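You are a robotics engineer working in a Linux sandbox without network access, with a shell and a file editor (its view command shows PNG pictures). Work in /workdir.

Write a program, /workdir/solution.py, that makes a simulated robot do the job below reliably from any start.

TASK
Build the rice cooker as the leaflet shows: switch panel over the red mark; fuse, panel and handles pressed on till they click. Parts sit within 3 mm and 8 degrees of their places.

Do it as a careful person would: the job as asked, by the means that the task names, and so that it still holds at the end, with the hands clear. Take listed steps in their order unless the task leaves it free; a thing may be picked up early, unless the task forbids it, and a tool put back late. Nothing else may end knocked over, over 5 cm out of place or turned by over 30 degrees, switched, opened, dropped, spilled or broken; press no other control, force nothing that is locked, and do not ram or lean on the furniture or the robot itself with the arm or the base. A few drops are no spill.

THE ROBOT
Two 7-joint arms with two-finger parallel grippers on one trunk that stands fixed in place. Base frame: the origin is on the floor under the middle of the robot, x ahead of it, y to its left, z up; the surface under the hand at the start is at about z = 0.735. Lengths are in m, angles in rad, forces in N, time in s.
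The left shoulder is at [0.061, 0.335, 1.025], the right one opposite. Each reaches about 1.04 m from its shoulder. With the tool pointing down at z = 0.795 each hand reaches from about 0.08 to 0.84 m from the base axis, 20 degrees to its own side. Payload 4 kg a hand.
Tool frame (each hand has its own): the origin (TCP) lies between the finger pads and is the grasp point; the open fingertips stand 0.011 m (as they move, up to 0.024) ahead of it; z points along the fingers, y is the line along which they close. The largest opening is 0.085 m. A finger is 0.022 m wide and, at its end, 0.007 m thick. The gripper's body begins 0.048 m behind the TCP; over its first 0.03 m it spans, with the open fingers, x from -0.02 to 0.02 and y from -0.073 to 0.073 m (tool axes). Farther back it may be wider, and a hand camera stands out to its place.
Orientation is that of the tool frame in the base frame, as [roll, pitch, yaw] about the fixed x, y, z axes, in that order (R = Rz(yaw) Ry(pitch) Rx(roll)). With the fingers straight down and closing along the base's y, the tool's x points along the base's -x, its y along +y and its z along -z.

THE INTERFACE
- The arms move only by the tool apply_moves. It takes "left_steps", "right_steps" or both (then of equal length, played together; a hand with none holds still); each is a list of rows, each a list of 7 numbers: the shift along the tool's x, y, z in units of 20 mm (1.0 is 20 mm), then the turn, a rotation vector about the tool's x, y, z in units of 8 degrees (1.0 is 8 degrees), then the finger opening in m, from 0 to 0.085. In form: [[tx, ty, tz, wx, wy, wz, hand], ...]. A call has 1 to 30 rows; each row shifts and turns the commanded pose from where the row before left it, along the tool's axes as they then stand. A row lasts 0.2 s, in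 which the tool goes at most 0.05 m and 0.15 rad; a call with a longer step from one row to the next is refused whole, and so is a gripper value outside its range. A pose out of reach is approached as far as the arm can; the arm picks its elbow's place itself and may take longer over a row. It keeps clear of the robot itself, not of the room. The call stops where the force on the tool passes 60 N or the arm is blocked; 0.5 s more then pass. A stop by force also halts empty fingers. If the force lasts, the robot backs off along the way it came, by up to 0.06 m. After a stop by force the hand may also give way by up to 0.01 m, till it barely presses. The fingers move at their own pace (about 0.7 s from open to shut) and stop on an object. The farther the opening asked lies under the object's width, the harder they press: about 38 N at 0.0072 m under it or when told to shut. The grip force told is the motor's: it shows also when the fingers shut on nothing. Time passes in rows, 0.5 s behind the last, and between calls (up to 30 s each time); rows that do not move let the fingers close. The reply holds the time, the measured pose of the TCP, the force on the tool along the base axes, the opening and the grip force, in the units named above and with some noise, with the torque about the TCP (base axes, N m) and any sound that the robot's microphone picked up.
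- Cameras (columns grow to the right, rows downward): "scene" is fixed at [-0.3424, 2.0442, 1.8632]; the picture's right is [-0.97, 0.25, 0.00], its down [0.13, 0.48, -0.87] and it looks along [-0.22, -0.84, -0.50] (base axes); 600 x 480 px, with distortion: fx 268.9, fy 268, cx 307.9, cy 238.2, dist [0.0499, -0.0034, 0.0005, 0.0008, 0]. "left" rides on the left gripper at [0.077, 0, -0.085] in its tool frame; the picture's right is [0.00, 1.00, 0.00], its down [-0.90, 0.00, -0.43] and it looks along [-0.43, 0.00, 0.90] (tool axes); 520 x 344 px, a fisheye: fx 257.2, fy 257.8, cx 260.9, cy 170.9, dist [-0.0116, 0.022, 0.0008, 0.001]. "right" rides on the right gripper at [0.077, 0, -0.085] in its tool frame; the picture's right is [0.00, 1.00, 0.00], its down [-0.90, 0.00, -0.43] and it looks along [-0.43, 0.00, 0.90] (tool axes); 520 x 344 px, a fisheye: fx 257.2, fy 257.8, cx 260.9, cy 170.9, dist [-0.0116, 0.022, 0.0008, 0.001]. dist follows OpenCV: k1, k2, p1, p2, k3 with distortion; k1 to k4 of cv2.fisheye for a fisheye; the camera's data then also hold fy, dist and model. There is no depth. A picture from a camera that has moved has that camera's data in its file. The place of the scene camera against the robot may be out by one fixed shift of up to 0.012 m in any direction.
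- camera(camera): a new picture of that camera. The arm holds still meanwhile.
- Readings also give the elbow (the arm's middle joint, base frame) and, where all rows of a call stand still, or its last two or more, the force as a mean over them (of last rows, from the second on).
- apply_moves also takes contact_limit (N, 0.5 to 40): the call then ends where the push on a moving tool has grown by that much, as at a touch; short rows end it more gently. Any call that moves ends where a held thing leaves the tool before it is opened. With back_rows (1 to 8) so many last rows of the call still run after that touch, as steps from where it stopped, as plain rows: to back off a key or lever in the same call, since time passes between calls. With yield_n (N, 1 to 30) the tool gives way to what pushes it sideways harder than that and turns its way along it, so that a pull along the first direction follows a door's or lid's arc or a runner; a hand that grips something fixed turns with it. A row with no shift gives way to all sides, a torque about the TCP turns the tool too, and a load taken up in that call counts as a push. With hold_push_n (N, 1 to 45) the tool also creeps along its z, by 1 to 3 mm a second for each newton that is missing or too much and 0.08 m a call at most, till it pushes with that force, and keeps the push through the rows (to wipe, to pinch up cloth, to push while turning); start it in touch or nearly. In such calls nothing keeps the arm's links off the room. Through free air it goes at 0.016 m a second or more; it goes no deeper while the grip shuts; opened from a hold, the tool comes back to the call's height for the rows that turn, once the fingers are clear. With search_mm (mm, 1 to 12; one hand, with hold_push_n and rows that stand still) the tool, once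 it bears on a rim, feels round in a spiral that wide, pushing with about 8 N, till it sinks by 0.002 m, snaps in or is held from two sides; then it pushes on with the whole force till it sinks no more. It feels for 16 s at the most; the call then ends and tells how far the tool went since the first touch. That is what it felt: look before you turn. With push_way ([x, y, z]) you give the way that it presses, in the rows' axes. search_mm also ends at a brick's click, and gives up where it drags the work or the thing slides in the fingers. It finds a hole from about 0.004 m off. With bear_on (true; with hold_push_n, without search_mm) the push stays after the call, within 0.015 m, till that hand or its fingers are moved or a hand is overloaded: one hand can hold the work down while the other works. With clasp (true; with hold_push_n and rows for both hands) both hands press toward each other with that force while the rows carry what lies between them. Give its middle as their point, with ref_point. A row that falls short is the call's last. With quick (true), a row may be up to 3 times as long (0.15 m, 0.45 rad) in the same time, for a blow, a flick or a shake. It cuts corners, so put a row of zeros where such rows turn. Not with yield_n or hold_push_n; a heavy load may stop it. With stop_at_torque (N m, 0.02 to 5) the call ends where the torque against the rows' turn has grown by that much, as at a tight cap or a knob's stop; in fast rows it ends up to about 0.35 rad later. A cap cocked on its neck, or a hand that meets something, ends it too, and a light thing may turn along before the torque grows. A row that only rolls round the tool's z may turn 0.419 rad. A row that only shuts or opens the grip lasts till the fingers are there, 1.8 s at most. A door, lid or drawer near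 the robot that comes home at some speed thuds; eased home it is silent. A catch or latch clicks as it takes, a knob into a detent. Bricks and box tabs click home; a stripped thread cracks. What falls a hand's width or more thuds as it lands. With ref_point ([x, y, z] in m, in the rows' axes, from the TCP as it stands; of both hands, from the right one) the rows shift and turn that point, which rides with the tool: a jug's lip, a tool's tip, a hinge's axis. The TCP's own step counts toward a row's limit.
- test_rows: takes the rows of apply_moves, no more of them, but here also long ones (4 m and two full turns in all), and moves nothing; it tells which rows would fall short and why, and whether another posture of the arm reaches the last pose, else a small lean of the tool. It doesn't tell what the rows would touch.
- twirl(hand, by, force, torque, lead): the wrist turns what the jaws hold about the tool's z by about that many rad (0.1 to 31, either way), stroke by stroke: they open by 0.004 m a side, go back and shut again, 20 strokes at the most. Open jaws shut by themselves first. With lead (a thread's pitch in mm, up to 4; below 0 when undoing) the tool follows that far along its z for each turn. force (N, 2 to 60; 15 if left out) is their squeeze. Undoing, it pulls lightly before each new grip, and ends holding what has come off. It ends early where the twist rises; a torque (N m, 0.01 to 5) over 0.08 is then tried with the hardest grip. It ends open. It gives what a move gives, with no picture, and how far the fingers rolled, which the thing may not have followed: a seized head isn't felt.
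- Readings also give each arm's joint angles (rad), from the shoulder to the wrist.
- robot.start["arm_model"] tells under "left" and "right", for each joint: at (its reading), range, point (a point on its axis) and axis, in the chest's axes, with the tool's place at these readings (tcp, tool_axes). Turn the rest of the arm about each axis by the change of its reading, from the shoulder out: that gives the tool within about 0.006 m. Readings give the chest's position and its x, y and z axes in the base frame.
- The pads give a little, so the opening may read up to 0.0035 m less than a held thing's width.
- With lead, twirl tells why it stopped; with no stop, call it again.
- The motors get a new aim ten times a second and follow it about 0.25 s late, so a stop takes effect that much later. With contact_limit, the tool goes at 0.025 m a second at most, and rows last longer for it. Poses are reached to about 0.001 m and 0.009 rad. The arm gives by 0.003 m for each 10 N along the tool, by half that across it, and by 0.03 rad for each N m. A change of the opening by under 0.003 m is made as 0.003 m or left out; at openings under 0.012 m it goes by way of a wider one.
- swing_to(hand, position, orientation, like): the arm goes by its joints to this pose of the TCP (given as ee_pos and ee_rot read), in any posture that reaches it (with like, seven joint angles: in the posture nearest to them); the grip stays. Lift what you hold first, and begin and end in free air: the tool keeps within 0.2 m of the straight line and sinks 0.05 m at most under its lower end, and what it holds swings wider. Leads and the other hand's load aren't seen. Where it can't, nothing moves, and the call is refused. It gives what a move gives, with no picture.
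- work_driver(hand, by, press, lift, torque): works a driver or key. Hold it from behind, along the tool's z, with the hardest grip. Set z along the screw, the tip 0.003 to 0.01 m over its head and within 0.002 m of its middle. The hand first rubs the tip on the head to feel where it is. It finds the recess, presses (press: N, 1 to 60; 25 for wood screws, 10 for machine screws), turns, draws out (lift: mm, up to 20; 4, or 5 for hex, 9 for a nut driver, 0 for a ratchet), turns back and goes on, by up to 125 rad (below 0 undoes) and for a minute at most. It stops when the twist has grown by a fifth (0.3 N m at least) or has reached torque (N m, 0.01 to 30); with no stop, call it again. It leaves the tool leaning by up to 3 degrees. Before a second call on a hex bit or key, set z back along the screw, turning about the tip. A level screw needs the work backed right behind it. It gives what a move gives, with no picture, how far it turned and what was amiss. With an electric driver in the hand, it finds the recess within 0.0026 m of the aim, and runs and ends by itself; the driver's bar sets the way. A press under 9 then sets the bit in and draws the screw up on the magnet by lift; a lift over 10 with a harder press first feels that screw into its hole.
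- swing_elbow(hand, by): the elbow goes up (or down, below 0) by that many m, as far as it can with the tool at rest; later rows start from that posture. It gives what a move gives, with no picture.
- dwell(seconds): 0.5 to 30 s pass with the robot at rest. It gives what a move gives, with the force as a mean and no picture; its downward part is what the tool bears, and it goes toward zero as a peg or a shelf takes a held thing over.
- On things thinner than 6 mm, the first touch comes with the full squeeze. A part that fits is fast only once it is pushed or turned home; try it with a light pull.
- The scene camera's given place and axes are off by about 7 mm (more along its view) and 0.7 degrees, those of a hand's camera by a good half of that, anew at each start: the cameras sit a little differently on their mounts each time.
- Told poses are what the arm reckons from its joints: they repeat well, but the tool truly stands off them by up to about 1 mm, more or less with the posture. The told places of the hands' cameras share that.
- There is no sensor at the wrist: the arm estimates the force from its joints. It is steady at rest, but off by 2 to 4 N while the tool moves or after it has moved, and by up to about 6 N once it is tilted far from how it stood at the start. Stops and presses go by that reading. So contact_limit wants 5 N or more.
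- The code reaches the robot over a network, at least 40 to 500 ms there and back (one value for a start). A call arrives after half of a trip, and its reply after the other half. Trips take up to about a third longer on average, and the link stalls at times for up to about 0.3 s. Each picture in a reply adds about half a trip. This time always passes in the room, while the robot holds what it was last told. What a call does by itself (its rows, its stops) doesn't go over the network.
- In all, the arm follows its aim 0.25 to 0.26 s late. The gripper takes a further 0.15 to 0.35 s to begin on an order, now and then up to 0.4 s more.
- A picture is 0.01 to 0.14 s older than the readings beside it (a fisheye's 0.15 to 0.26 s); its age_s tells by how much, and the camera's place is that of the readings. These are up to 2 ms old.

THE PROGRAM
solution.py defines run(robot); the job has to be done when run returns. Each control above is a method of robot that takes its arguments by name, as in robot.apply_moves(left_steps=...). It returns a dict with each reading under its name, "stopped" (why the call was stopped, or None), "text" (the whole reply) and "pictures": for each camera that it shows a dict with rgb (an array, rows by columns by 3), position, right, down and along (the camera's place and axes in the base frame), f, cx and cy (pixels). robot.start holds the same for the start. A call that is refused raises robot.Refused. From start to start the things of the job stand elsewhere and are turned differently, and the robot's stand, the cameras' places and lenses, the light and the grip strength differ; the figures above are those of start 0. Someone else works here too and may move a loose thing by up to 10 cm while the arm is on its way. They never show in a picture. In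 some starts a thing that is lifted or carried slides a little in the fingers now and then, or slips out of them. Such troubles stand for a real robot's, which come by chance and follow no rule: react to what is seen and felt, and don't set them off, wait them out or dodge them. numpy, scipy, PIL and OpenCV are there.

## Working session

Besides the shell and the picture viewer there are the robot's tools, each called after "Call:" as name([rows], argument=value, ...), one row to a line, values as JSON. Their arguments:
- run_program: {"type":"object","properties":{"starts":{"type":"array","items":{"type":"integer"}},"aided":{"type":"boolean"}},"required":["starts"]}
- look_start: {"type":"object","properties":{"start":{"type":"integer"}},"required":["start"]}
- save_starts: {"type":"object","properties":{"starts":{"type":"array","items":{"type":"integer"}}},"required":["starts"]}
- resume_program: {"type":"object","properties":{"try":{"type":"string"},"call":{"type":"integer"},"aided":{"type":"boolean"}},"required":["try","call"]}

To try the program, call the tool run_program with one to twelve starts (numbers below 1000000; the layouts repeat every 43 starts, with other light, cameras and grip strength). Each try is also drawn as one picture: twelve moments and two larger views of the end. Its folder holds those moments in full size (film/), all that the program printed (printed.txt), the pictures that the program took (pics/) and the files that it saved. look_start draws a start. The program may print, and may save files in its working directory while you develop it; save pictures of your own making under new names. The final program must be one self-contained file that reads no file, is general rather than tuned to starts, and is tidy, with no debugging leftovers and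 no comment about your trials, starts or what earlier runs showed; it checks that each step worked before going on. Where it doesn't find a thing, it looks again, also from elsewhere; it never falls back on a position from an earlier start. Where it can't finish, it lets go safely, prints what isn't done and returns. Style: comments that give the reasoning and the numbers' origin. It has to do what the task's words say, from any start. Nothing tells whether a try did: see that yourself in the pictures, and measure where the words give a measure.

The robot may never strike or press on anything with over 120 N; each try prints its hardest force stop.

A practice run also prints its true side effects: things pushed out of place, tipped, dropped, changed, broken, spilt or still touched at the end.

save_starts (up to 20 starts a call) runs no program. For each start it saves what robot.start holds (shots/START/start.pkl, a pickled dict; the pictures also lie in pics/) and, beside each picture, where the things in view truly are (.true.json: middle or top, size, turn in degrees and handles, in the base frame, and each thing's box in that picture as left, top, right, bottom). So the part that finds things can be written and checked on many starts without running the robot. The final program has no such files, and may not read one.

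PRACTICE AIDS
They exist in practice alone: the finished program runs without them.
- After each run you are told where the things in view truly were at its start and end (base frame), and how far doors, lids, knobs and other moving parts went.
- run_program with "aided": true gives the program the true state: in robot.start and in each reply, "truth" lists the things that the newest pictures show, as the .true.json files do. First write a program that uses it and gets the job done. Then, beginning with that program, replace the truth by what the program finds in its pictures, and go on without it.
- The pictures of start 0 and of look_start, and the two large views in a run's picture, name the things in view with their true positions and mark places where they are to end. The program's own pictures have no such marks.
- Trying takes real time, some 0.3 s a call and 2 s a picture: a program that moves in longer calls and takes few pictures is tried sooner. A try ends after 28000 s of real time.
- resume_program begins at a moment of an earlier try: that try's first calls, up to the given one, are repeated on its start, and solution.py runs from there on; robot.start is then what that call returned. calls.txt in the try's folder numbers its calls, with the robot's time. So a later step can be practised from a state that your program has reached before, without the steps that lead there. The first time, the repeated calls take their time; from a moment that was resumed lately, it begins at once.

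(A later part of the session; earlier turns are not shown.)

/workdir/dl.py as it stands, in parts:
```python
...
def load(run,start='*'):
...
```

```bash
cd /workdir && cat src/p2_vision.py src/p2b_find.py | grep -v "#dev$" | head -330
```

```text
# ---------------------------------------------------------------- pictures

def sample(image, pixels, mode=cv2.INTER_LINEAR):
    return cv2.remap(image, pixels.astype(np.float32), None, mode, borderMode=cv2.BORDER_REPLICATE)


class Eye:
    """What is learnt about one hand's camera: how it really sits, and its colour cast."""

    def __init__(self):
        self.error = np.zeros(6)      # shift and turn, in the camera's own axes
        self.gain = np.ones(3)


class Shot:
    """One fisheye picture of a hand camera. Its place is reckoned from the pose of the tool, not
    taken as told, so that what is seen and where the hand goes share the arm's errors."""

    def __init__(self, picture, eye, tool, opening):
        self.picture, self.eye, self.tool = picture, eye, tool
        self.rgb, self.lens = picture["rgb"], picture["dist"]
        self.focal = np.array([picture["f"], picture["fy"]])
        self.centre = np.array([picture["cx"], picture["cy"]])
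        self.screens = [] if opening is None else hand_screens(opening)

    @property
    def pose(self):
        return self.tool @ MOUNT @ frame(self.eye.error[:3], turn(self.eye.error[3:]))

    @property
    def place(self):
        return self.pose[:3, 3]

    @cached_property
    def _light(self):
        """The square root evens out the contrast of edges in light and in shadow."""
        return cv2.GaussianBlur(np.sqrt(self.rgb.astype(np.float32) / 255 + 0.01), (0, 0), 0.6)

    @cached_property
    def _yellow(self):
        """The spring's coils glitter all over; only its hue shows where it ends."""
        _, green, blue = cv2.split(cv2.GaussianBlur(np.float32(self.rgb * self.eye.gain + 10), (0, 0), 0.6))
        return np.dstack([0.3 * np.clip(np.log(green / blue), 0.05, 0.6)] * 3)

    def tones(self, kind):
        """The picture in which to look for the edges of this kind of part."""
        return self._yellow if kind.colour == "gold" else self._light

    def _stretch(self, angle):
        return 1 + sum(k * angle ** (2 * i + 2) for i, k in enumerate(self.lens))

    def project(self, points):
        local = carry(inverse(self.pose), points)
        off_axis = np.hypot(local[..., 0], local[..., 1]) + 1e-12
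        angle = np.minimum(np.arctan2(off_axis, local[..., 2]), 1.6)
        scale = angle * self._stretch(angle) / off_axis
        return self.centre + self.focal * local[..., :2] * scale[..., None]

    def rays(self, pixels):
        flat = (pixels - self.centre) / self.focal
        angle = stretched = np.linalg.norm(flat, axis=-1)
        for _ in range(4):
            angle = stretched / self._stretch(angle)
        local = np.concatenate([unit(flat) * np.sin(angle)[..., None], np.cos(angle)[..., None]], -1)
        return local @ self.pose[:3, :3].T

    def covers(self, pixels):
        """The picture's corners are black from 1.05 focal lengths on."""
        size = np.array(self.rgb.shape[1::-1])
        return (np.all((pixels > 4) & (pixels < size - 5), axis=-1)
                & (np.linalg.norm((pixels - self.centre) / self.focal, axis=-1) < 1.02))

    def free_run(self, rays, things):
        """How far the rays go before they meet the hand or one of the things."""
        eye, local = carry(inverse(self.tool), self.place), rays @ self.tool[:3, :3]
        return np.min([box.hit(eye, local) for box in self.screens]
                      + [thing.hit(self.place, rays) for thing in things], axis=0)

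    def open_view(self, things):
        """A mask of the picture: 1 where neither the hand nor one of the things is in the way."""
        shape = self.rgb.shape[1::-1]
        grid = np.stack(np.meshgrid(*[np.arange(1.5, size, 4) for size in shape]), -1)
        pixels = grid.reshape(-1, 2)
        free = self.covers(pixels) & np.isinf(self.free_run(self.rays(pixels), things))
        return cv2.resize(free.reshape(grid.shape[:2]).astype(np.float32), shape)

    def shows(self, points, things):
        length = np.linalg.norm(points - self.place, axis=1)
        return (self.covers(self.project(points))
                & (self.free_run(unit(points - self.place), things) > length - 0.5 * MM))

    def edges_of(self, thing, others):
        """The thing's edge samples that should be in sight, in its own frame."""
        kind, eye = thing.kind, carry(inverse(thing.pose), self.place)
        edges = np.vstack([kind.edges, *(tube.flanks(eye) for tube in kind.flanked),
                           *(kind.sole if thing.pose[2, 2] < 0.7 else [])])
        return edges[self.shows(carry(thing.pose, edges[:, :3]), [thing, *others])]

    def outline(self, pose, edges):
        """Pixels of the edge samples, and their normals (inward) in the picture."""
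        pixels = self.project(carry(pose, edges[:, :3]))
        along = unit(self.project(carry(pose, edges[:, :3] + 0.1 * MM * edges[:, 3:6])) - pixels)
        return pixels, np.c_[along[:, 1], -along[:, 0]]

    def colour_at(self, points):
        return sample(self.rgb, self.project(points)[None])[0] * self.eye.gain


# ---------------------------------------------------------------- fitting a part's pose to its edges

FAINT = 0.025       # a step in tone over one pixel that stands clear of the cameras' grain

# The task gives about 4 mm, more along the view, and 0.4 degrees for a hand camera's mount.
MOUNT_DOUBT = np.r_[3 * MM, 3 * MM, 5 * MM, [0.4 * DEG] * 3]

Fit = namedtuple("Fit", "share count")    # the share of the visible edge samples that were found
CONVINCING, CERTAIN = 0.4, 0.6            # a bare mat shows 0.1, a part in full light 0.8
PLENTY = 50                               # fewer samples than this may fit by chance
CLOSE = (5, 4, 3, 2, 1.5)                 # search widths in pixels for a close picture


def edge_strength(steps, polarity):
    """The strength of steps in tone (last axis: colours), nil where they go the wrong way."""
    wrong = polarity * steps.sum(-1) < 0
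    return np.where(wrong, 0, np.linalg.norm(steps, axis=-1))


def snap(tones, pixels, normals, polarity, reach):
    """The strongest edge within reach of each pixel along its normal: offset and strength."""
    offsets = np.arange(-reach - 0.75, reach + 0.76, 0.25)
    path = pixels[:, None] + offsets[:, None] * normals[:, None]
    sideways = 0.7 * normals[:, None, ::-1] * (1, -1)
    profile = sum(sample(tones, path + k * sideways, cv2.INTER_CUBIC) for k in (-1, 0, 1)) / 3
    strength = edge_strength(profile[:, 4:] - profile[:, :-4], polarity[:, None])
    before, at, after = strength[:, :-2], strength[:, 1:-1], strength[:, 2:]
    offsets = offsets[3:-3]
    # Only true peaks count, and of two alike the nearer one.
    rank = np.where((at >= before) & (at > after), at, 0) * np.exp(-0.5 * (offsets / reach) ** 2)
    best = np.arange(len(pixels)), rank.argmax(1)
    bend = before[best] - 2 * at[best] + after[best] - 1e-9
    shift = np.clip(0.5 * (before[best] - after[best]) / bend, -1, 1)
    return offsets[best[1]] + 0.25 * shift, np.where(rank[best] > 0, at[best], 0)


def with_riders(things, others):
    """The things and what is mounted on them, each with all that may hide it. The edges of
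    what is mounted on a thing count as its own."""
    return [(thing, [other for other in things + others if other is not thing])
            for thing in things + [other for other in others if other.host in things]]


def sweep(thing, shots, others, spans, axes=np.eye(3), pivot=None):
    """Move the thing to the best of a grid of poses. spans: {degree of freedom: values}."""
    start, pivot = thing.pose, thing.middle if pivot is None else pivot
    steps = np.zeros((np.prod([len(values) for values in spans.values()]), 6))
    steps[:, list(spans)] = list(itertools.product(*spans.values()))
    score = np.zeros(len(steps))
    turns, group = np.unique(steps[:, 3:], axis=0, return_inverse=True)
    for shot in shots:
        smooth = cv2.GaussianBlur(shot.tones(thing.kind), (0, 0), 0.7)
        slopes = [cv2.Sobel(smooth, -1, 1 - i, i, scale=1 / 8) for i in range(2)]
        for index, (part, screens) in itertools.product(range(len(turns)), with_riders([thing], others)):
            thing.pose = nudged(start, np.r_[0, 0, 0, turns[index]], axes, pivot)
            edges, members = shot.edges_of(part, screens), group.ravel() == index
            if len(edges):
                _, normals = shot.outline(part.pose, edges)
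                shifts = steps[members, :3] @ axes.T
                pixels = shot.project(carry(part.pose, edges[:, :3]) + shifts[:, None])
                slope = sum(sample(slopes[i], pixels) * normals[:, i, None] for i in range(2))
                strength = edge_strength(slope, edges[:, 6])
                # A blank surface scores about 0.25, and so must an edge that is out of sight.
                score[members] += (strength / (strength + FAINT) - 0.25).sum(1)
    thing.pose = nudged(start, steps[score.argmax()], axes, pivot)


def refine(things, shots, others, doubt, axes=np.eye(3), reaches=(3, 2, 1.5, 1.5), pads=()):
    """Least-squares fit of the things' poses to the edges near their outlines.

    doubt: how far off each of the six degrees of freedom (in these axes) may be; 0 holds it.
    pads: pictures of the open fingers; the mounts of these cameras are then fitted as well."""
    pairs = [(shot, thing, screens) for shot in shots for thing, screens in with_riders(things, others)]
    pairs += [(shot, Thing(PADS, shot.tool), []) for shot in pads]
    eyes = [shot.eye for shot in pads]
    starts, errors = [(thing.pose, thing.middle) for thing in things], [eye.error for eye in eyes]
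    scale = np.array([doubt] * len(things) + [MOUNT_DOUBT] * len(eyes), float)
    free = np.nonzero(scale)

    def adopt(values):
        steps = np.zeros(scale.shape)
        steps[free] = values * scale[free]
        for thing, (start, pivot), step in zip(things, starts, steps):
            thing.pose = nudged(start, step, axes, pivot)
        for eye, error, step in zip(eyes, errors, steps[len(things):]):
            eye.error = error + step

    def misses():
        return np.concatenate([((shot.project(carry(thing.pose, points)) - found) * normals).sum(1)
                               for shot, thing, points, found, normals in matches])

    values = np.zeros(len(free[0]))
    for reach in reaches:
        matches, strengths, worths = [], [], []
        for shot, thing, screens in pairs:
            edges = shot.edges_of(thing, screens)
            if len(edges):
                pixels, normals = shot.outline(thing.pose, edges)
                offset, strength = snap(shot.tones(thing.kind), pixels, normals, edges[:, 6], reach)
                matches.append((shot, thing, edges[:, :3], pixels + offset[:, None] * normals, normals))
                strengths.append(strength)
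                # The pads alone are free of the arm's error of up to 1 mm, which a whole picture shares.
                worths.append(np.full(len(edges), 100 if thing.kind is PADS else 1))
        if not matches:
            return Fit(0, 0)
        strength, miss, slopes = np.concatenate(strengths), misses(), []
        for probe in np.eye(len(values)) * 1e-3:
            adopt(values + probe)
            slopes.append((misses() - miss) / 1e-3)
        slopes, change = np.reshape(slopes, (len(values), len(miss))).T, np.zeros(len(values))
        for _ in range(5):
            # Neighbouring samples err together, so each counts as good to one pixel only.
            weight = np.concatenate(worths) * strength ** 2 / (strength ** 2 + (2 * FAINT) ** 2)
            weight = weight / (1 + ((miss + slopes @ change) / (reach / 3)) ** 2)
            change = -np.linalg.solve(slopes.T * weight @ slopes + np.eye(len(values)),
                                      slopes.T @ (weight * miss) + values)
        values = values + change
        adopt(values)
    return Fit(np.mean((np.abs(misses()) < 1.1) & (strength > FAINT)), len(strength))


def settle(thing, shots, others, shift=6 * MM, swing=6 * DEG):
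    """Fit a thing that rests on something level and is within shift and swing of its pose."""
    kind = thing.kind
    upright_round = kind.round and abs(thing.pose[2, 2]) > 0.9
    slides = np.linspace(-shift, shift, 2 * int(np.ceil(shift / (1.2 * MM))) + 1)
    swings = np.linspace(-swing, swing, 2 * int(np.ceil(swing * kind.reach / (2.5 * MM))) + 1)
    sweep(thing, shots, others, {0: slides, 1: slides, 5: [0] if upright_round else swings})
    return refine([thing], shots, others, (3 * MM, 3 * MM, 0, 0, 0, 0 if upright_round else 5 * DEG))


def refit(thing, shots, others, doubt, spans, axes=np.eye(3), pivot=None):
    """Fit a thing from its pose, and in case it has slid, from the best of a grid of poses
    (see sweep). That second fit counts only if it is clearly the better one."""
    start = thing.pose
    near, near_pose = refine([thing], shots, others, doubt, axes, CLOSE), thing.pose
    thing.pose = start
    sweep(thing, shots, others, spans, axes, pivot)
    wide = refine([thing], shots, others, doubt, axes, CLOSE)
    # Two standard errors of a share are one over the root of the count at the most.
    if wide.count > PLENTY and wide.share > max(near.share + wide.count ** -0.5, CERTAIN):
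        return wide
    thing.pose = near_pose
    return near


# ---------------------------------------------------------------- finding things

class Area:
    """A grid of level places, for pictures redrawn as if from straight above."""

    def __init__(self, low, high, cell):
        self.cell = cell
        self.places = np.stack(np.meshgrid(*map(np.arange, low, high, (cell, cell))), -1)

    def pixels(self, shot, z):
        """Where the shot shows each place at that height (worked out coarsely, then spread)."""
        shape = self.places.shape[1::-1]
        coarse = cv2.resize(self.places, (shape[0] // 3, shape[1] // 3))
        return cv2.resize(shot.project(np.dstack([coarse, np.full(coarse.shape[:2], z)])), shape)


MAT_COLOUR = np.array([98, 122, 140])         # every camera's colours are scaled to show it so


def find_mat(shots):
    """The pose of the blue mat, or None; the cameras' colour casts are set by it."""
    area = Area((0.1, -0.9), (1.1, 0.7), 5 * MM)
    votes, colours = np.zeros(area.places.shape[:2], np.float32), {shot.eye: [] for shot in shots}
    for shot in shots:
        pixels = area.pixels(shot, BENCH_Z)
        rgb = sample(cv2.GaussianBlur(shot.rgb, (0, 0), 1), pixels)
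        red, green, blue = np.moveaxis(np.log(rgb + 4.0), -1, 0)
        seen = (sample(shot.open_view([]), pixels) > 0.5) & (rgb[..., 1] > 70)
        if not seen.any():
            return None
        # Whatever the cast, the mat is the bluest large thing; wood is 0.6 less blue in the log.
        blueness = blue - red - np.percentile((blue - red)[seen], 95)
        mat = seen & (blueness > -0.13)
        votes += mat.astype(float) - (seen & (blueness < -0.5))
        colours[shot.eye].append(rgb[mat])
    for eye, seen in colours.items():
        eye.gain = MAT_COLOUR / np.median(np.vstack(seen), axis=0)
    best, pose = 0.25, None                   # a quarter of the mat must have been seen
    offsets = np.stack(np.meshgrid(*[np.arange(-80, 81) * area.cell] * 2), -1)
    for heading in np.arange(-20, 21) * DEG:
        inside = np.all(np.abs(offsets @ turn(heading * Z)[:2, :2]) < MAT_HALF, axis=-1)
        score = cv2.filter2D(votes, -1, np.float32(inside / inside.sum()), borderType=cv2.BORDER_CONSTANT)
        if score.max() > best:
            place = area.places[np.unravel_index(score.argmax(), score.shape)]
            best, pose = score.max(), frame((*place, BENCH_Z), turn(heading * Z))
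    return pose


def is_colour(name, rgb):
    """The bounds are wide around what the parts show; glare washes the red out to pink."""
    red, green, blue = rgb + 4
    grey = 0.75 < red / green < 1.35 and 0.8 < green / blue < 1.3
    return {"dark": grey and green < 125, "pale": grey and green > 85, "gold": green > 1.1 * blue,
            "red": red > 1.25 * green < 1.5 * blue, "orange": red > 1.1 * green > 1.3 * blue}[name]


def has_colour(thing, shots, others):
    """Whether a third of the pictures show the thing's colour; the rest may look into glare."""
    points, votes = carry(thing.pose, thing.kind.core), []
    for shot in shots:
        shown = shot.shows(points, others)
        if shown.mean() > 0.3:
            votes.append(is_colour(thing.kind.colour, np.median(shot.colour_at(points[shown]), axis=0)))
    return 3 * sum(votes) >= max(len(votes), 1)


def only_look_alike(thing, shots, others):
    """The plate's empty bore has the outline of a sensor in its seat, and so has a sensor that
    is upside down; but neither has the red dot, which fills 0.35 of the area looked at."""
    points = carry(thing.pose, DOT_AREA)
    return thing.kind is SENSOR and not any(
        np.mean([is_colour("red", rgb) for rgb in shot.colour_at(points)]) > 0.15
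        for shot in shots if shot.shows(points, others).all())
```

```bash
cd /workdir && cat fin.py; grep -n "centre\|shove" runs/062_start411/dev.txt | tail; python - <<'E'
import pickle,numpy as np
L=pickle.load(open('/workdir/runs/062_start411/log.pkl','rb'))
last={}
for i,(n,k,r) in enumerate(L):
    if n=='camera':
        for t in r.get('truth') or []:
            if any(w in t['name'] for w in ('cooker','plate','pot')): last[t['name']]=(i,t)
for k,(i,t) in last.items(): print(i,t)
E
```

```text
# exact end offsets from the aided truth: each part's axis against the base's
import sys,glob,pickle,numpy as np
for a in sys.argv[1:]:
  run,_,st=a.partition(':')
  for d in sorted(glob.glob(f'/workdir/runs/{int(run):03d}_start{st or "*"}')):
    L=pickle.load(open(d+'/log.pkl','rb')); last={}
    for name,kw,r in L:
        if name=='camera':
            for t in r.get('truth') or []: last[t['name']]=t
    if 'rice cooker base' not in last: continue
    b=np.array(last['rice cooker base']['centre']); out=[]
    for n in ('heating plate','pot sensor','rice cooker shell','inner pot','rice cooker lid'):
        t=last[n]; c=np.array(t['centre'])
        if 'shell' in n:
            y=np.radians(t['yaw']); c=c+.0095*np.array([-np.sin(y),np.cos(y),0])
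        out.append(f"{n.split()[-1]} {np.round((c-b)[:2]*1000,1)} {np.linalg.norm((c-b)[:2])*1000:.1f}")
    print(d.split('/')[-1],' | '.join(out))
166:  centre shell [-0.4 -0.4] [-0.3 -0.1] [-0.3 -0.3]
186:  centre shell [-0.2 -1.2] [-0.1 -0.6] [-0.1 -0.9]
205:  centre shell [0.6 0.5] [0.5 1.1] [0.6 0.8]
246:  centre shell [-0.3  0.2] [-0.5  0.8] [-0.4  0.5]
264:  centre inner pot [2.1 0.4] [2.1 0.3] [2.1 0.4]
267:  shove right 0
274:  centre inner pot [-0.1  0.2] [-0.2  0. ] [-0.1  0.1]
292:  centre lid [0.3 0.4] [0.1 0.1] [0.2 0.3]
685 {'name': 'rice cooker base', 'centre': [0.658, -0.112, 0.748], 'size': [0.162, 0.163, 0.026], 'yaw': -88.0, 'tilt': 0, 'foot_top_z': [0.735, 0.761]}
685 {'name': 'heating plate', 'centre': [0.659, -0.112, 0.764], 'size': [0.12, 0.12, 0.019], 'yaw': 152.0, 'tilt': 0, 'foot_top_z': [0.755, 0.774]}
595 {'name': 'pot sensor', 'centre': [0.659, -0.112, 0.771], 'size': [0.025, 0.025, 0.016], 'yaw': 158.0, 'tilt': 0, 'foot_top_z': [0.763, 0.779]}
685 {'name': 'rice cooker shell', 'centre': [0.651, -0.113, 0.801], 'size': [0.203, 0.18, 0.1], 'yaw': -87.0, 'tilt': 0, 'foot_top_z': [0.751, 0.851]}
685 {'name': 'inner pot', 'centre': [0.66, -0.113, 0.818], 'size': [0.154, 0.154, 0.089], 'yaw': -88.0, 'tilt': 0, 'foot_top_z': [0.774, 0.863]}
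685 {'name': 'rice cooker lid', 'centre': [0.659, -0.113, 0.877], 'size': [0.156, 0.156, 0.042], 'yaw': -143.0, 'tilt': 0, 'foot_top_z': [0.856, 0.898]}
685 {'name': 'rice cooker leaflet', 'centre': [0.899, -0.103, 0.868], 'size': [0.42, 0.193, 0.265], 'yaw': -90.0, 'tilt': 0, 'foot_top_z': [0.735, 1.0]}
```

```bash
cd /workdir && sh final.sh && wc -l solution.py && awk 'length>108' solution.py; grep -n "print(\|open(\|truth\|#dev\|start [0-9]\|run [0-9]" solution.py; python -m pyflakes solution.py 2>&1 | head; cat src/p2b_find.py | grep -v "#dev$" | sed -n 78,306p
```

```text
2455 solution.py
2432:                print(f"{mishap}; looking again")
2455:    print("Not mounted: " + ", ".join(left) if left else "The rice cooker is built.")
python3.13: No module named pyflakes
def on_its_pin(spring, shot):
    """The coils never give a clean outline, not even of a spring that sits askew. But only in
    one that is upright does the whole top of the pin show, 2 mm under its own."""
    pin = Thing(PIN_TOP, frame(spring.middle - SPRING.middle))
    return settle(pin, [shot], [], 2.4 * MM).share > 0.75


def borne_out(thing, fit, shots, others):
    """A fair fit needs the right colour as well. A good one does not: glare can bleach a part."""
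    return fit.share > CERTAIN or fit.share > CONVINCING and has_colour(thing, shots, others)


def edge_field(kind, area, shots, masks, z):
    """The edges that lie at this height, as vectors of twice their direction, so that light
    and dark sides count alike. Edges at other heights do not line up between the pictures."""
    total, weight = 0, 0.7
    for shot, mask in zip(shots, masks):
        pixels = area.pixels(shot, z)
        tones = sample(shot.tones(kind), pixels)
        dx, dy = (cv2.Sobel(tones, -1, 1 - i, i, scale=1 / 8) for i in range(2))
        doubled = dx * dx - dy * dy, 2 * dx * dy
        field = np.dstack([cv2.transform(part, np.ones((1, 3))) for part in doubled])
        field /= (cv2.magnitude(*cv2.split(field)) + FAINT ** 2)[..., None]
        # A picture counts less from 0.3 m on, where its pixels grow larger than the grid's.
        square = ((area.places - shot.place[:2]) ** 2).sum(-1) + (shot.place[2] - z) ** 2
        seen = np.float32(sample(mask, pixels) * np.minimum(1, 0.3 ** 2 / square))[..., None]
        total, weight = total + field * seen, weight + seen
    return cv2.GaussianBlur(total / weight, (0, 0), 0.8)


def likely_places(kind, rest, area, floor, shots, masks):
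    """Scores and poses in the area at which the part's upper outline matches the edges best."""
    model, above = Thing(kind, resting(kind, 0, 0, 0, rest, floor)), np.array([0, 0, 100.0])
    upright = rest[2, 2] > 0.9
    edges = np.vstack([kind.edges] + [tube.flanks(100 * rest[2]) for tube in kind.flanked if not upright])
    points, tangents = carry(model.pose, edges[:, :3]), edges[:, 3:6] @ rest.T
    upper = model.hit(above, unit(points - above)) > np.linalg.norm(points - above, axis=1) - MM
    levels = np.round(points[:, 2] / MM).astype(int)
    level = max(set(levels[upper]), key=lambda value: (levels[upper] == value).sum() + value / 5)
    chosen = upper & (np.abs(levels - level) < 2)
    field = edge_field(kind, area, shots, masks, level * MM)
    # The large parts have round outlines; their heading is looked for afterwards.
    circular = kind in LARGE or (kind.round and upright)
    headings = [0] if circular else np.arange(0, (2 if kind is LEVER else 1) * np.pi, 3 * MM / kind.reach)
    half, scores = int(kind.reach / area.cell) + 2, []
    for heading in headings:
        axes = turn(heading * Z)
        column, row = np.round(points[chosen] @ axes[:2].T / area.cell).astype(int).T + half
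        doubled = 2 * np.arctan2(*(tangents[chosen] @ axes[1::-1].T).T) + np.pi
        stencil = np.zeros((2 * half + 1, 2 * half + 1, 2), np.float32)
        np.add.at(stencil, (row, column), np.c_[np.cos(doubled), np.sin(doubled)] / len(row))
        scores.append(sum(cv2.filter2D(field[..., i], -1, stencil[..., i], borderType=cv2.BORDER_CONSTANT)
                          for i in range(2)))
    score, best = np.max(scores, axis=0), np.argmax(scores, axis=0)
    peaks = np.argwhere((score == cv2.dilate(score, np.ones((11, 11)))) & (score > 0.12))
    return [(score[peak], resting(kind, *area.places[peak], headings[best[peak]], rest, floor))
            for peak in map(tuple, peaks)]


def collide(thing, other):
    """Whether two parts would take up the same room. Large ones do not stand in one another."""
    if thing.kind in LARGE and other.kind in LARGE:
        return np.linalg.norm((thing.middle - other.middle)[:2]) < 0.1
    return other.kind in COUNTS and any(b.distance(carry(a.pose, a.kind.core)).min() < -MM
                                        for a, b in ((thing, other), (other, thing)))


def candidates(kind, count, corners, floor, shots, others):
    """The likeliest things of this kind that the pictures show on a level floor between two
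    corners, clear of the others: so many for each way that it can rest."""
    area = Area(*corners, (2.5 if kind in LARGE else 1.5) * MM)
    masks = [shot.open_view(others if floor == BENCH_Z else []) for shot in shots]
    for rest in kind.rests:
        places = likely_places(kind, rest, area, floor, shots, masks)
        things = (Thing(kind, pose) for _, pose in sorted(places, key=lambda place: -place[0])[:60])
        yield from itertools.islice((thing for thing in things if has_colour(thing, shots, others)
                                     and not any(collide(thing, other) for other in others)), count)


def edge_votes(kind, places, shots):
    """For a grid of places in space: which way an edge would have to run there to match the
    pictures. The vote for a tangent t is t M t; the upper half of each matrix M is returned."""
    rows, columns = np.triu_indices(3)
    total, weight = 0, 1.5
    for shot in shots:
        tones = cv2.GaussianBlur(shot.tones(kind).mean(-1), (0, 0), 0.7)
        slope = np.dstack([cv2.Sobel(tones, -1, 1 - i, i, scale=1 / 8) for i in range(2)])
        pixels = np.dstack(np.meshgrid(*map(np.arange, tones.shape[::-1])))
        across = unit(shot.rays(pixels + unit(slope)) - shot.rays(pixels))
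        along = np.cross(shot.rays(pixels), across)
        square = (slope ** 2).sum(-1, keepdims=True)
        field = along[..., rows] * along[..., columns] - across[..., rows] * across[..., columns]
        field = cv2.GaussianBlur(np.float32(field * square / (square + FAINT ** 2 / 4)), (0, 0), 2.5)
        pixels = shot.project(places.reshape(len(places), -1, 3))
        seen = sample(shot.open_view([]), pixels)[..., None]
        total = total + seen * np.dstack([sample(field[..., i], pixels) for i in range(6)])
        weight = weight + seen
    return (total / weight).reshape(*places.shape[:3], 6)


def leaning(kind, count, corners, shots, others):
    """The likeliest large things of this kind at any height and tilt, clear of the others.
    The rim is tried every 8 mm, and tilted in steps of 9 degrees up to lying on its side."""
    cell, margin, rim, upper = 8 * MM, 11, kind.edges[:90:3], np.triu_indices(3)
    spans = map(np.arange, (*corners[0], BENCH_Z), (*corners[1], BENCH_Z + 0.24), [cell] * 3)
    places = np.stack(np.meshgrid(*spans, indexing="ij"), -1)
    votes = np.pad(edge_votes(kind, places, shots), [(margin, margin)] * 3 + [(0, 0)])
    found = []
    for tilt in np.arange(9, 91, 9) * DEG:
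        for bearing in np.linspace(0, 360, int(40 * np.sin(tilt)), endpoint=False):
            axes, score = turn((*polar(tilt, bearing), 0)), 0
            for point, tangent in zip(rim[:, :2] @ axes[:, :2].T, rim[:, 3:6] @ axes.T):
                first = np.round(point / cell).astype(int) + margin
                products = np.float32(np.outer(tangent, tangent) * (2 - np.eye(3)))[upper]
                score = score + votes[tuple(map(slice, first, first + places.shape[:3]))] @ products
            for index in np.argpartition(-score, 30, axis=None)[:30]:
                pose = frame(places.reshape(-1, 3)[index], axes) @ frame(-rim[0, 2] * Z)
                found.append((score.flat[index], Thing(kind, pose)))
    chosen = []
    for _, thing in sorted(found, key=lambda entry: -entry[0]):
        skin = carry(thing.pose, kind.skin)
        if (len(chosen) < count and abs(skin[:, 2].min() - BENCH_Z - 60 * MM) < 60 * MM + cell
                and all(np.linalg.norm(thing.middle - other.middle) > 2 * cell for other in chosen)
                and not any(other.distance(skin).min() < -cell for other in others)):
            chosen.append(thing)
    for thing in chosen:
        refine([thing], nearest(shots, thing, 5), others, [cell] * 3 + [9 * DEG] * 3,
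               reaches=(12, 8, 6, *CLOSE))
    return chosen


def nearest(shots, thing, count):
    """The pictures that show the thing best."""
    points = carry(thing.pose, thing.kind.core)
    return sorted(shots, key=lambda shot: -shot.shows(points, []).mean()
                  / np.linalg.norm(shot.place - thing.middle) ** 2)[:count]


def find_heading(thing, shots, others):
    if not thing.kind.round:
        sweep(thing, nearest(shots, thing, 4), others,
              {5: np.arange(0, 2 * np.pi / thing.kind.folds, 3 * DEG)}, thing.pose[:3, :3])


def fit_found(thing, shots, others, dropped):
    """Fit a candidate, and return the share of its edges that show. A dropped one may have come
    to lean on something; the smallest parts are too stubby for that."""
    shots = nearest(shots, thing, 5)
    if thing.kind in LARGE:
        find_heading(thing, shots, others)
    level, level_pose = settle(thing, shots, others, 5 * MM, 12 * DEG), thing.pose
    if dropped and thing.kind.reach > 20 * MM:
        reaches = [reach for reach in (16, 12, 8, 6, 4, 3, 2) if reach < thing.kind.reach / (3 * MM)]
        refine([thing], shots, others, [thing.kind.reach / 4] * 3 + [20 * DEG] * 3, reaches=reaches)
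        if thing.kind in LARGE:
            find_heading(thing, shots, others)
        aslant = refine([thing], shots, others, [3 * MM] * 3 + [5 * DEG] * 3)
        # So free a fit finds some edges anywhere, so it has to be far better, and above the bench.
        if (aslant.share > max(level.share, CERTAIN) + 0.1 and aslant.count > PLENTY
                and carry(thing.pose, thing.kind.skin)[:, 2].min() > BENCH_Z - 3 * MM):
            return aslant.share
    thing.pose = level_pose
    return level.share * min(level.count / (2.5 * PLENTY), 1)     # one picture alone may deceive


ON_BENCH = np.array([4 * MM, 4 * MM, 0, 0, 0, 5 * DEG])       # the doubt of a candidate's pose


def find_pads(eye, shots):
    """The open fingers are all that stays in place from one picture to the next. Where they
    show tells roughly how the camera is shifted. Returns the picture of them alone."""
    own = [shot for shot in shots if shot.eye is eye]
    blend = np.mean([shot.rgb for shot in own], axis=0)
    shot = Shot({**own[0].picture, "rgb": blend}, eye, np.eye(4), None)
    pads, axes = Thing(PADS, shot.tool), MOUNT[:3, :3]
    across, along = np.arange(-12, 12.1, 0.75) * MM, np.arange(-16, 17, 2) * MM
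    sweep(pads, [shot], [], {0: across, 1: across, 2: along}, axes)
    eye.error = eye.error + np.r_[(shot.tool - pads.pose)[:3, 3] @ axes, 0, 0, 0]
    return shot


def calibrate(things, shots, others, pads):
    """Fit the large parts and the cameras' mounts together. The pictures face different ways,
    so a mount's error cannot hide in the parts' places; the pads tell its shift from its turn."""
    for reaches in ((5, 4, 3), (3, 2, 1.5, 1.5)):
        for thing in things:
            find_heading(thing, shots, [other for other in things + others if other is not thing])
        refine(things, shots, others, ON_BENCH, reaches=reaches, pads=pads)


def mark_pixels(mark, pose, shot, others):
    """How many pixels the mark takes up in the picture; 0 if it is hidden or nearly edge-on."""
    points = carry(pose, np.vstack([mark.light, mark.dark]))
    toward = shot.place - points.mean(0)
    facing = unit(toward) @ pose[:3, :3] @ mark.normal
    if facing < 0.4 or not shot.shows(points, others).all():
        return 0
    return facing * mark.size * shot.focal[0] / np.linalg.norm(toward)


def mark_contrast(mark, pose, shot):
    def level(points, percentile):
        return np.array([np.percentile(shot.colour_at(carry(pose, points + shift * Y))[:, mark.channel],
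                                       percentile) + 4 for shift in mark.shifts])

    return np.log(level(mark.light, 50 + mark.spread) / level(mark.dark, 50 - mark.spread)).max()


def read_faces(thing, sightings, others):
    """A block's outline is the same after a half turn about any axis. Of these poses the thing
    takes the one that its marks bear out best. Returns its lead over the next different one.
    Each sighting is a picture and the middle of the block as that picture shows it."""
    kind, ranked = thing.kind, []
    for axis in (0 * X, X, Y, Z):
        turned = thing.pose @ nudged(np.eye(4), np.r_[0, 0, 0, np.pi * axis], np.eye(3), kind.middle)
        score = 0
        for mark, (shot, middle) in itertools.product(kind.marks, sightings):
            pose = frame(middle - thing.middle) @ turned
            pixels = mark_pixels(mark, pose, shot, others)
            if pixels > 2:
                contrast = mark_contrast(mark, pose, shot)
                # A mark counts in full from 4 pixels on: for the pose if it shows, else against it.
                score += min(pixels - 2, 2) * np.clip(2 * contrast / mark.contrast - 2, -1, 1)
        ranked.append((score, turned))
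    ranked.sort(key=lambda entry: -entry[0])
    best, thing.pose = ranked[0]
    return best - next(score for score, pose in ranked
                       if min(apart(pose, thing.pose @ alike)[1] for alike in kind.alike) > 1)
```

```bash
cd /workdir && sed -n 1,117p src/p1_shapes.py; sed -n 298,404p src/p1_shapes.py
```

```text
# ---------------------------------------------------------------- shapes (built from millimetres)
# An edge sample is a row of seven numbers: a point, the tangent there, and a polarity:
# +1 where the inside of the outline is the brighter side, -1 the darker, 0 if it varies.

def line(start, end, polarity=0):
    start, end = np.array(start) * MM, np.array(end) * MM
    count = int(np.clip(np.linalg.norm(end - start) / (2 * MM), 3, 16))
    share = (np.arange(count)[:, None] + 1) / (count + 1)
    return np.c_[start + share * (end - start), np.tile([*unit(end - start), polarity], (count, 1))]


def circle(radius, z, at=(0, 0), polarity=0):
    count = int(np.clip(3 * radius, 12, 90))
    angle = np.arange(count) * 2 * np.pi / count
    cos, sin, one = np.cos(angle), np.sin(angle), np.ones(count)
    return np.c_[np.c_[at[0] + radius * cos, at[1] + radius * sin, z * one] * MM,
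                 -sin, cos, 0 * one, polarity * one]


def rectangle(xs, ys, z, polarity=0):
    corners = [(xs[0], ys[0], z), (xs[1], ys[0], z), (xs[1], ys[1], z), (xs[0], ys[1], z)]
    return np.vstack([line(corners[i - 1], corners[i], polarity) for i in range(4)])


def slab(low, high, eye, rays):
    """Where rays enter and leave the space between two values of each coordinate."""
    rays = np.where(np.abs(rays) < 1e-9, 1e-9, rays)
    first, second = (low - eye) / rays, (high - eye) / rays
    return np.minimum(first, second), np.maximum(first, second)


SKIN = 0.3 * MM     # rays meet a solid this far under its surface, so it does not hide its own edges


class Box:
    def __init__(self, xs, ys, zs):
        self.spans = [sorted(xs), sorted(ys), sorted(zs)]
        self.low, self.high = np.array(self.spans).T * MM

    def distance(self, points):
        out = np.maximum(self.low - points, points - self.high)
        return np.linalg.norm(np.maximum(out, 0), axis=1) + np.minimum(out.max(1), 0)

    def hit(self, eye, rays):
        """How far each ray goes before it meets the solid."""
        enter, leave = slab(self.low + SKIN, self.high - SKIN, eye, rays)
        enter, leave = enter.max(1), leave.min(1)
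        return np.where((enter < leave) & (leave > 0), enter, np.inf)

    def top(self, polarity):
        xs, ys, zs = self.spans
        return rectangle(xs, ys, zs[1], polarity)

    def edges(self):
        xs, ys, zs = self.spans
        return np.vstack([rectangle(xs, ys, z) for z in zs]
                         + [line((x, y, zs[0]), (x, y, zs[1])) for x in xs for y in ys])


class Tube:
    """An upright cylinder, with a bore or without."""

    def __init__(self, radius, zs, bore=0, at=(0, 0)):
        self.sizes = radius, zs, at
        self.radius, self.bore, self.at = radius * MM, bore * MM, np.array(at) * MM
        self.low = np.r_[self.at - self.radius, zs[0] * MM]
        self.high = np.r_[self.at + self.radius, zs[1] * MM]

    def distance(self, points):
        radius = np.linalg.norm(points[:, :2] - self.at, axis=1)
        across = np.maximum(radius - self.radius, self.bore - radius if self.bore else -1)
        along = np.maximum(self.low[2] - points[:, 2], points[:, 2] - self.high[2])
        return (np.hypot(np.maximum(across, 0), np.maximum(along, 0))
                + np.minimum(np.maximum(across, along), 0))

    def _within(self, radius, eye, rays):
        offset = eye[:2] - self.at
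        square = (rays[:, :2] ** 2).sum(1) + 1e-12
        middle = -rays[:, :2] @ offset / square
        rest = middle ** 2 - (offset @ offset - radius ** 2) / square
        half = np.where(rest > 0, np.sqrt(np.abs(rest)), -np.inf)
        return middle - half, middle + half

    def hit(self, eye, rays):
        enter, leave = slab(self.low[2] + SKIN, self.high[2] - SKIN, eye[2], rays[:, 2])
        near, far = self._within(self.radius - SKIN, eye, rays)
        enter, leave = np.maximum(enter, near), np.minimum(leave, far)
        if self.bore:
            near, far = self._within(self.bore + SKIN, eye, rays)
            enter = np.where((near < enter) & (enter < far), far, enter)
        return np.where((enter < leave) & (leave > 0), enter, np.inf)

    def edges(self):
        radius, zs, at = self.sizes
        return np.vstack([circle(radius, z, at) for z in zs])

    def flanks(self, eye):
        """The two straight lines of its outline, seen from the eye."""
        radius, zs, at = self.sizes
        offset = eye[:2] - self.at
        heading = np.arctan2(offset[1], offset[0])
        spread = np.arccos(min(1, self.radius / np.linalg.norm(offset)))
        feet = [np.add(at, polar(radius, (heading + side * spread) / DEG)) for side in (-1, 1)]
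        return np.vstack([line((*foot, zs[0]), (*foot, zs[1])) for foot in feet])


# A line along which the fingers may close. Costs weigh the planner's choices against each other:
# 1 is about as bad as leaning the hand by 20 degrees, or as 3 mm less room for the fingers.
Pinch = namedtuple("Pinch", "point direction width cost")
# On the face with this normal, the light points outshine the dark ones by this contrast (in the
# log of one colour channel), at one of these shifts along y. The light ones are taken at the
# percentile 50 + spread, the dark ones at 50 - spread.
Mark = namedtuple("Mark", "normal light dark channel contrast size spread shifts", defaults=(25, [0]))


class Kind:
LEAFLET_ON_MAT = frame((178 * MM, 0, 0), turn(37 * DEG * Y))
IDLE_HAND = obstacle("other hand", Tube(105, (-30, 400)))
# The bright brims of pot and lid are easily taken for the shell's rim in their shadow,
# so they count as hiding what lies within 5 mm of them.
BRIMS = {POT: obstacle("brim", Tube(82, (88, 89), 73)), LID: obstacle("brim", Tube(82, (9, 10), 73))}


class Thing:
    """A part or a piece of furniture. Once it is mounted, it goes along with its host."""

    def __init__(self, kind, pose):
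        self.kind, self.faces_known = kind, not kind.marks
        self.join(None, None, pose)

    def join(self, host, step, pose):
        """From now on it sits on this host, or on none, by this step of the leaflet."""
        self.host, self.step = host, step
        self.pose = pose

    @property
    def pose(self):
        return self.host.pose @ self._pose if self.host else self._pose

    @pose.setter
    def pose(self, pose):
        self._pose = inverse(self.host.pose) @ pose if self.host else pose

    @property
    def middle(self):
        return carry(self.pose, self.kind.middle)

    def distance(self, points):
        return self.kind.distance(carry(inverse(self.pose), points))

    def hit(self, eye, rays):
        eye, rays = carry(inverse(self.pose), eye), rays @ self.pose[:3, :3]
        enter, leave = slab(self.kind.low, self.kind.high, eye, rays)
        near, length = enter.max(1) < leave.min(1), np.full(len(rays), np.inf)
        if near.any():
            length[near] = np.min([solid.hit(eye, rays[near]) for solid in self.kind.solids], axis=0)
        return length


def resting(kind, x, y, heading, rest=np.eye(3), floor=BENCH_Z):
    """The pose of a part that rests at the height of the floor, with its middle over x, y."""
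    axes = turn(heading * Z) @ rest
    middle = axes @ kind.middle
    return frame((x - middle[0], y - middle[1], floor - (kind.skin @ axes[2]).min()), axes)


# ---------------------------------------------------------------- the gripper

CAMERA = np.array([0.077, 0, -0.085])         # in the tool frame, as the task gives it
MOUNT = frame(CAMERA, turn(-25.5 * DEG * Y) @ turn(90 * DEG * Z))
WRIST = 0.31                                  # from the tool point back to the wrist's middle
PAD = 11 * MM                                 # half a finger's width


def tip_ahead(opening):
    """How far the fingertips stand ahead of the tool point: they swing on 57.5 mm links,
    from 11 mm when open to 24 mm when shut."""
    return np.sqrt(0.0575 ** 2 - (opening / 2 - 0.0055) ** 2) - 0.033


def pad_edges(side):
    """The edges of one open finger's pad that the hand's own camera sees."""
    return np.vstack([line((-10.6, 42.6 * side, -24), (-10.6, 42.6 * side, 6), side),
                      line((-8, 42.6 * side, 9.9), (8, 42.6 * side, 9.9), side),
                      line((11, 44 * side, -26), (11, 44 * side, 6), -side),
                      line((11, 49.2 * side, -26), (11, 49.2 * side, -3), side),
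                      line((11, 44 * side, 6.5), (11, 49 * side, 6.5), side),
                      line((11, 44 * side, -27.2), (11, 49 * side, -27.2), side)])


PADS = Kind("pads", [Box((-8, 8), (45 * side, 48 * side), (-24, 5)) for side in (-1, 1)],
            [pad_edges(side) for side in (-1, 1)], None, 1)


@cache
def hand_balls(opening):
    """Balls (x, y, z, radius) that cover the hand, measured in pictures of one hand by the other.
    The fingers are bare points; all the rest is made some 4 mm too large."""
    half, tip = opening / 2 / MM, tip_ahead(opening) / MM
    balls = [(x, side * (half + y), tip - back, 0)
             for side in (-1, 1) for x in (-11, -4, 4, 11)
             for back, thick in ((0, 7), (5, 9), (11, 11), (18, 13), (26, 14), (36, 15))
             for y in (0, thick)]
    for side, x in itertools.product((-1, 1), (-9, 9)):
        balls += [(x, side * (half + y), tip - 50, 12) for y in (8, 24)]
        balls += [(x, side * y, z, 14) for y, z in ((half / 2 + 42, -58), (60, -80), (30, -60))]
    balls += [(x, y, -60, 13) for x in (-9, 9) for y in (-12, 12)]
    balls += [(0, 0, -85, 30), (-43, -10, -92, 18), (-43, 10, -92, 18), (-43, 0, -108, 22),
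              (82, 0, -98, 27), (55, 0, -115, 18), (60, -25, -148, 29), (60, 25, -148, 29)]
    balls += [(0, 0, z, 44) for z in (-125, -160, -195)]
    balls += [(0, 0, z, 56) for z in (-235, -275, -310)]
    return np.array(balls) * MM


def hand_screens(opening):
    """Boxes that hide from the hand's camera what the fingers and their links hide."""
    half, tip = opening / 2 / MM, tip_ahead(opening) / MM
    boxes = [Box((-21, 21), (-78, 78), (-100, tip - 52))]
    for side in (-1, 1):
        boxes += [Box((-12.5, 12.5), (side * half, side * (half + 15)), (tip - 40, tip + 1.5)),
                  Box((-21, 21), (side * (half - 3), side * (half + 36)), (-60, tip - 36))]
    return boxes
```

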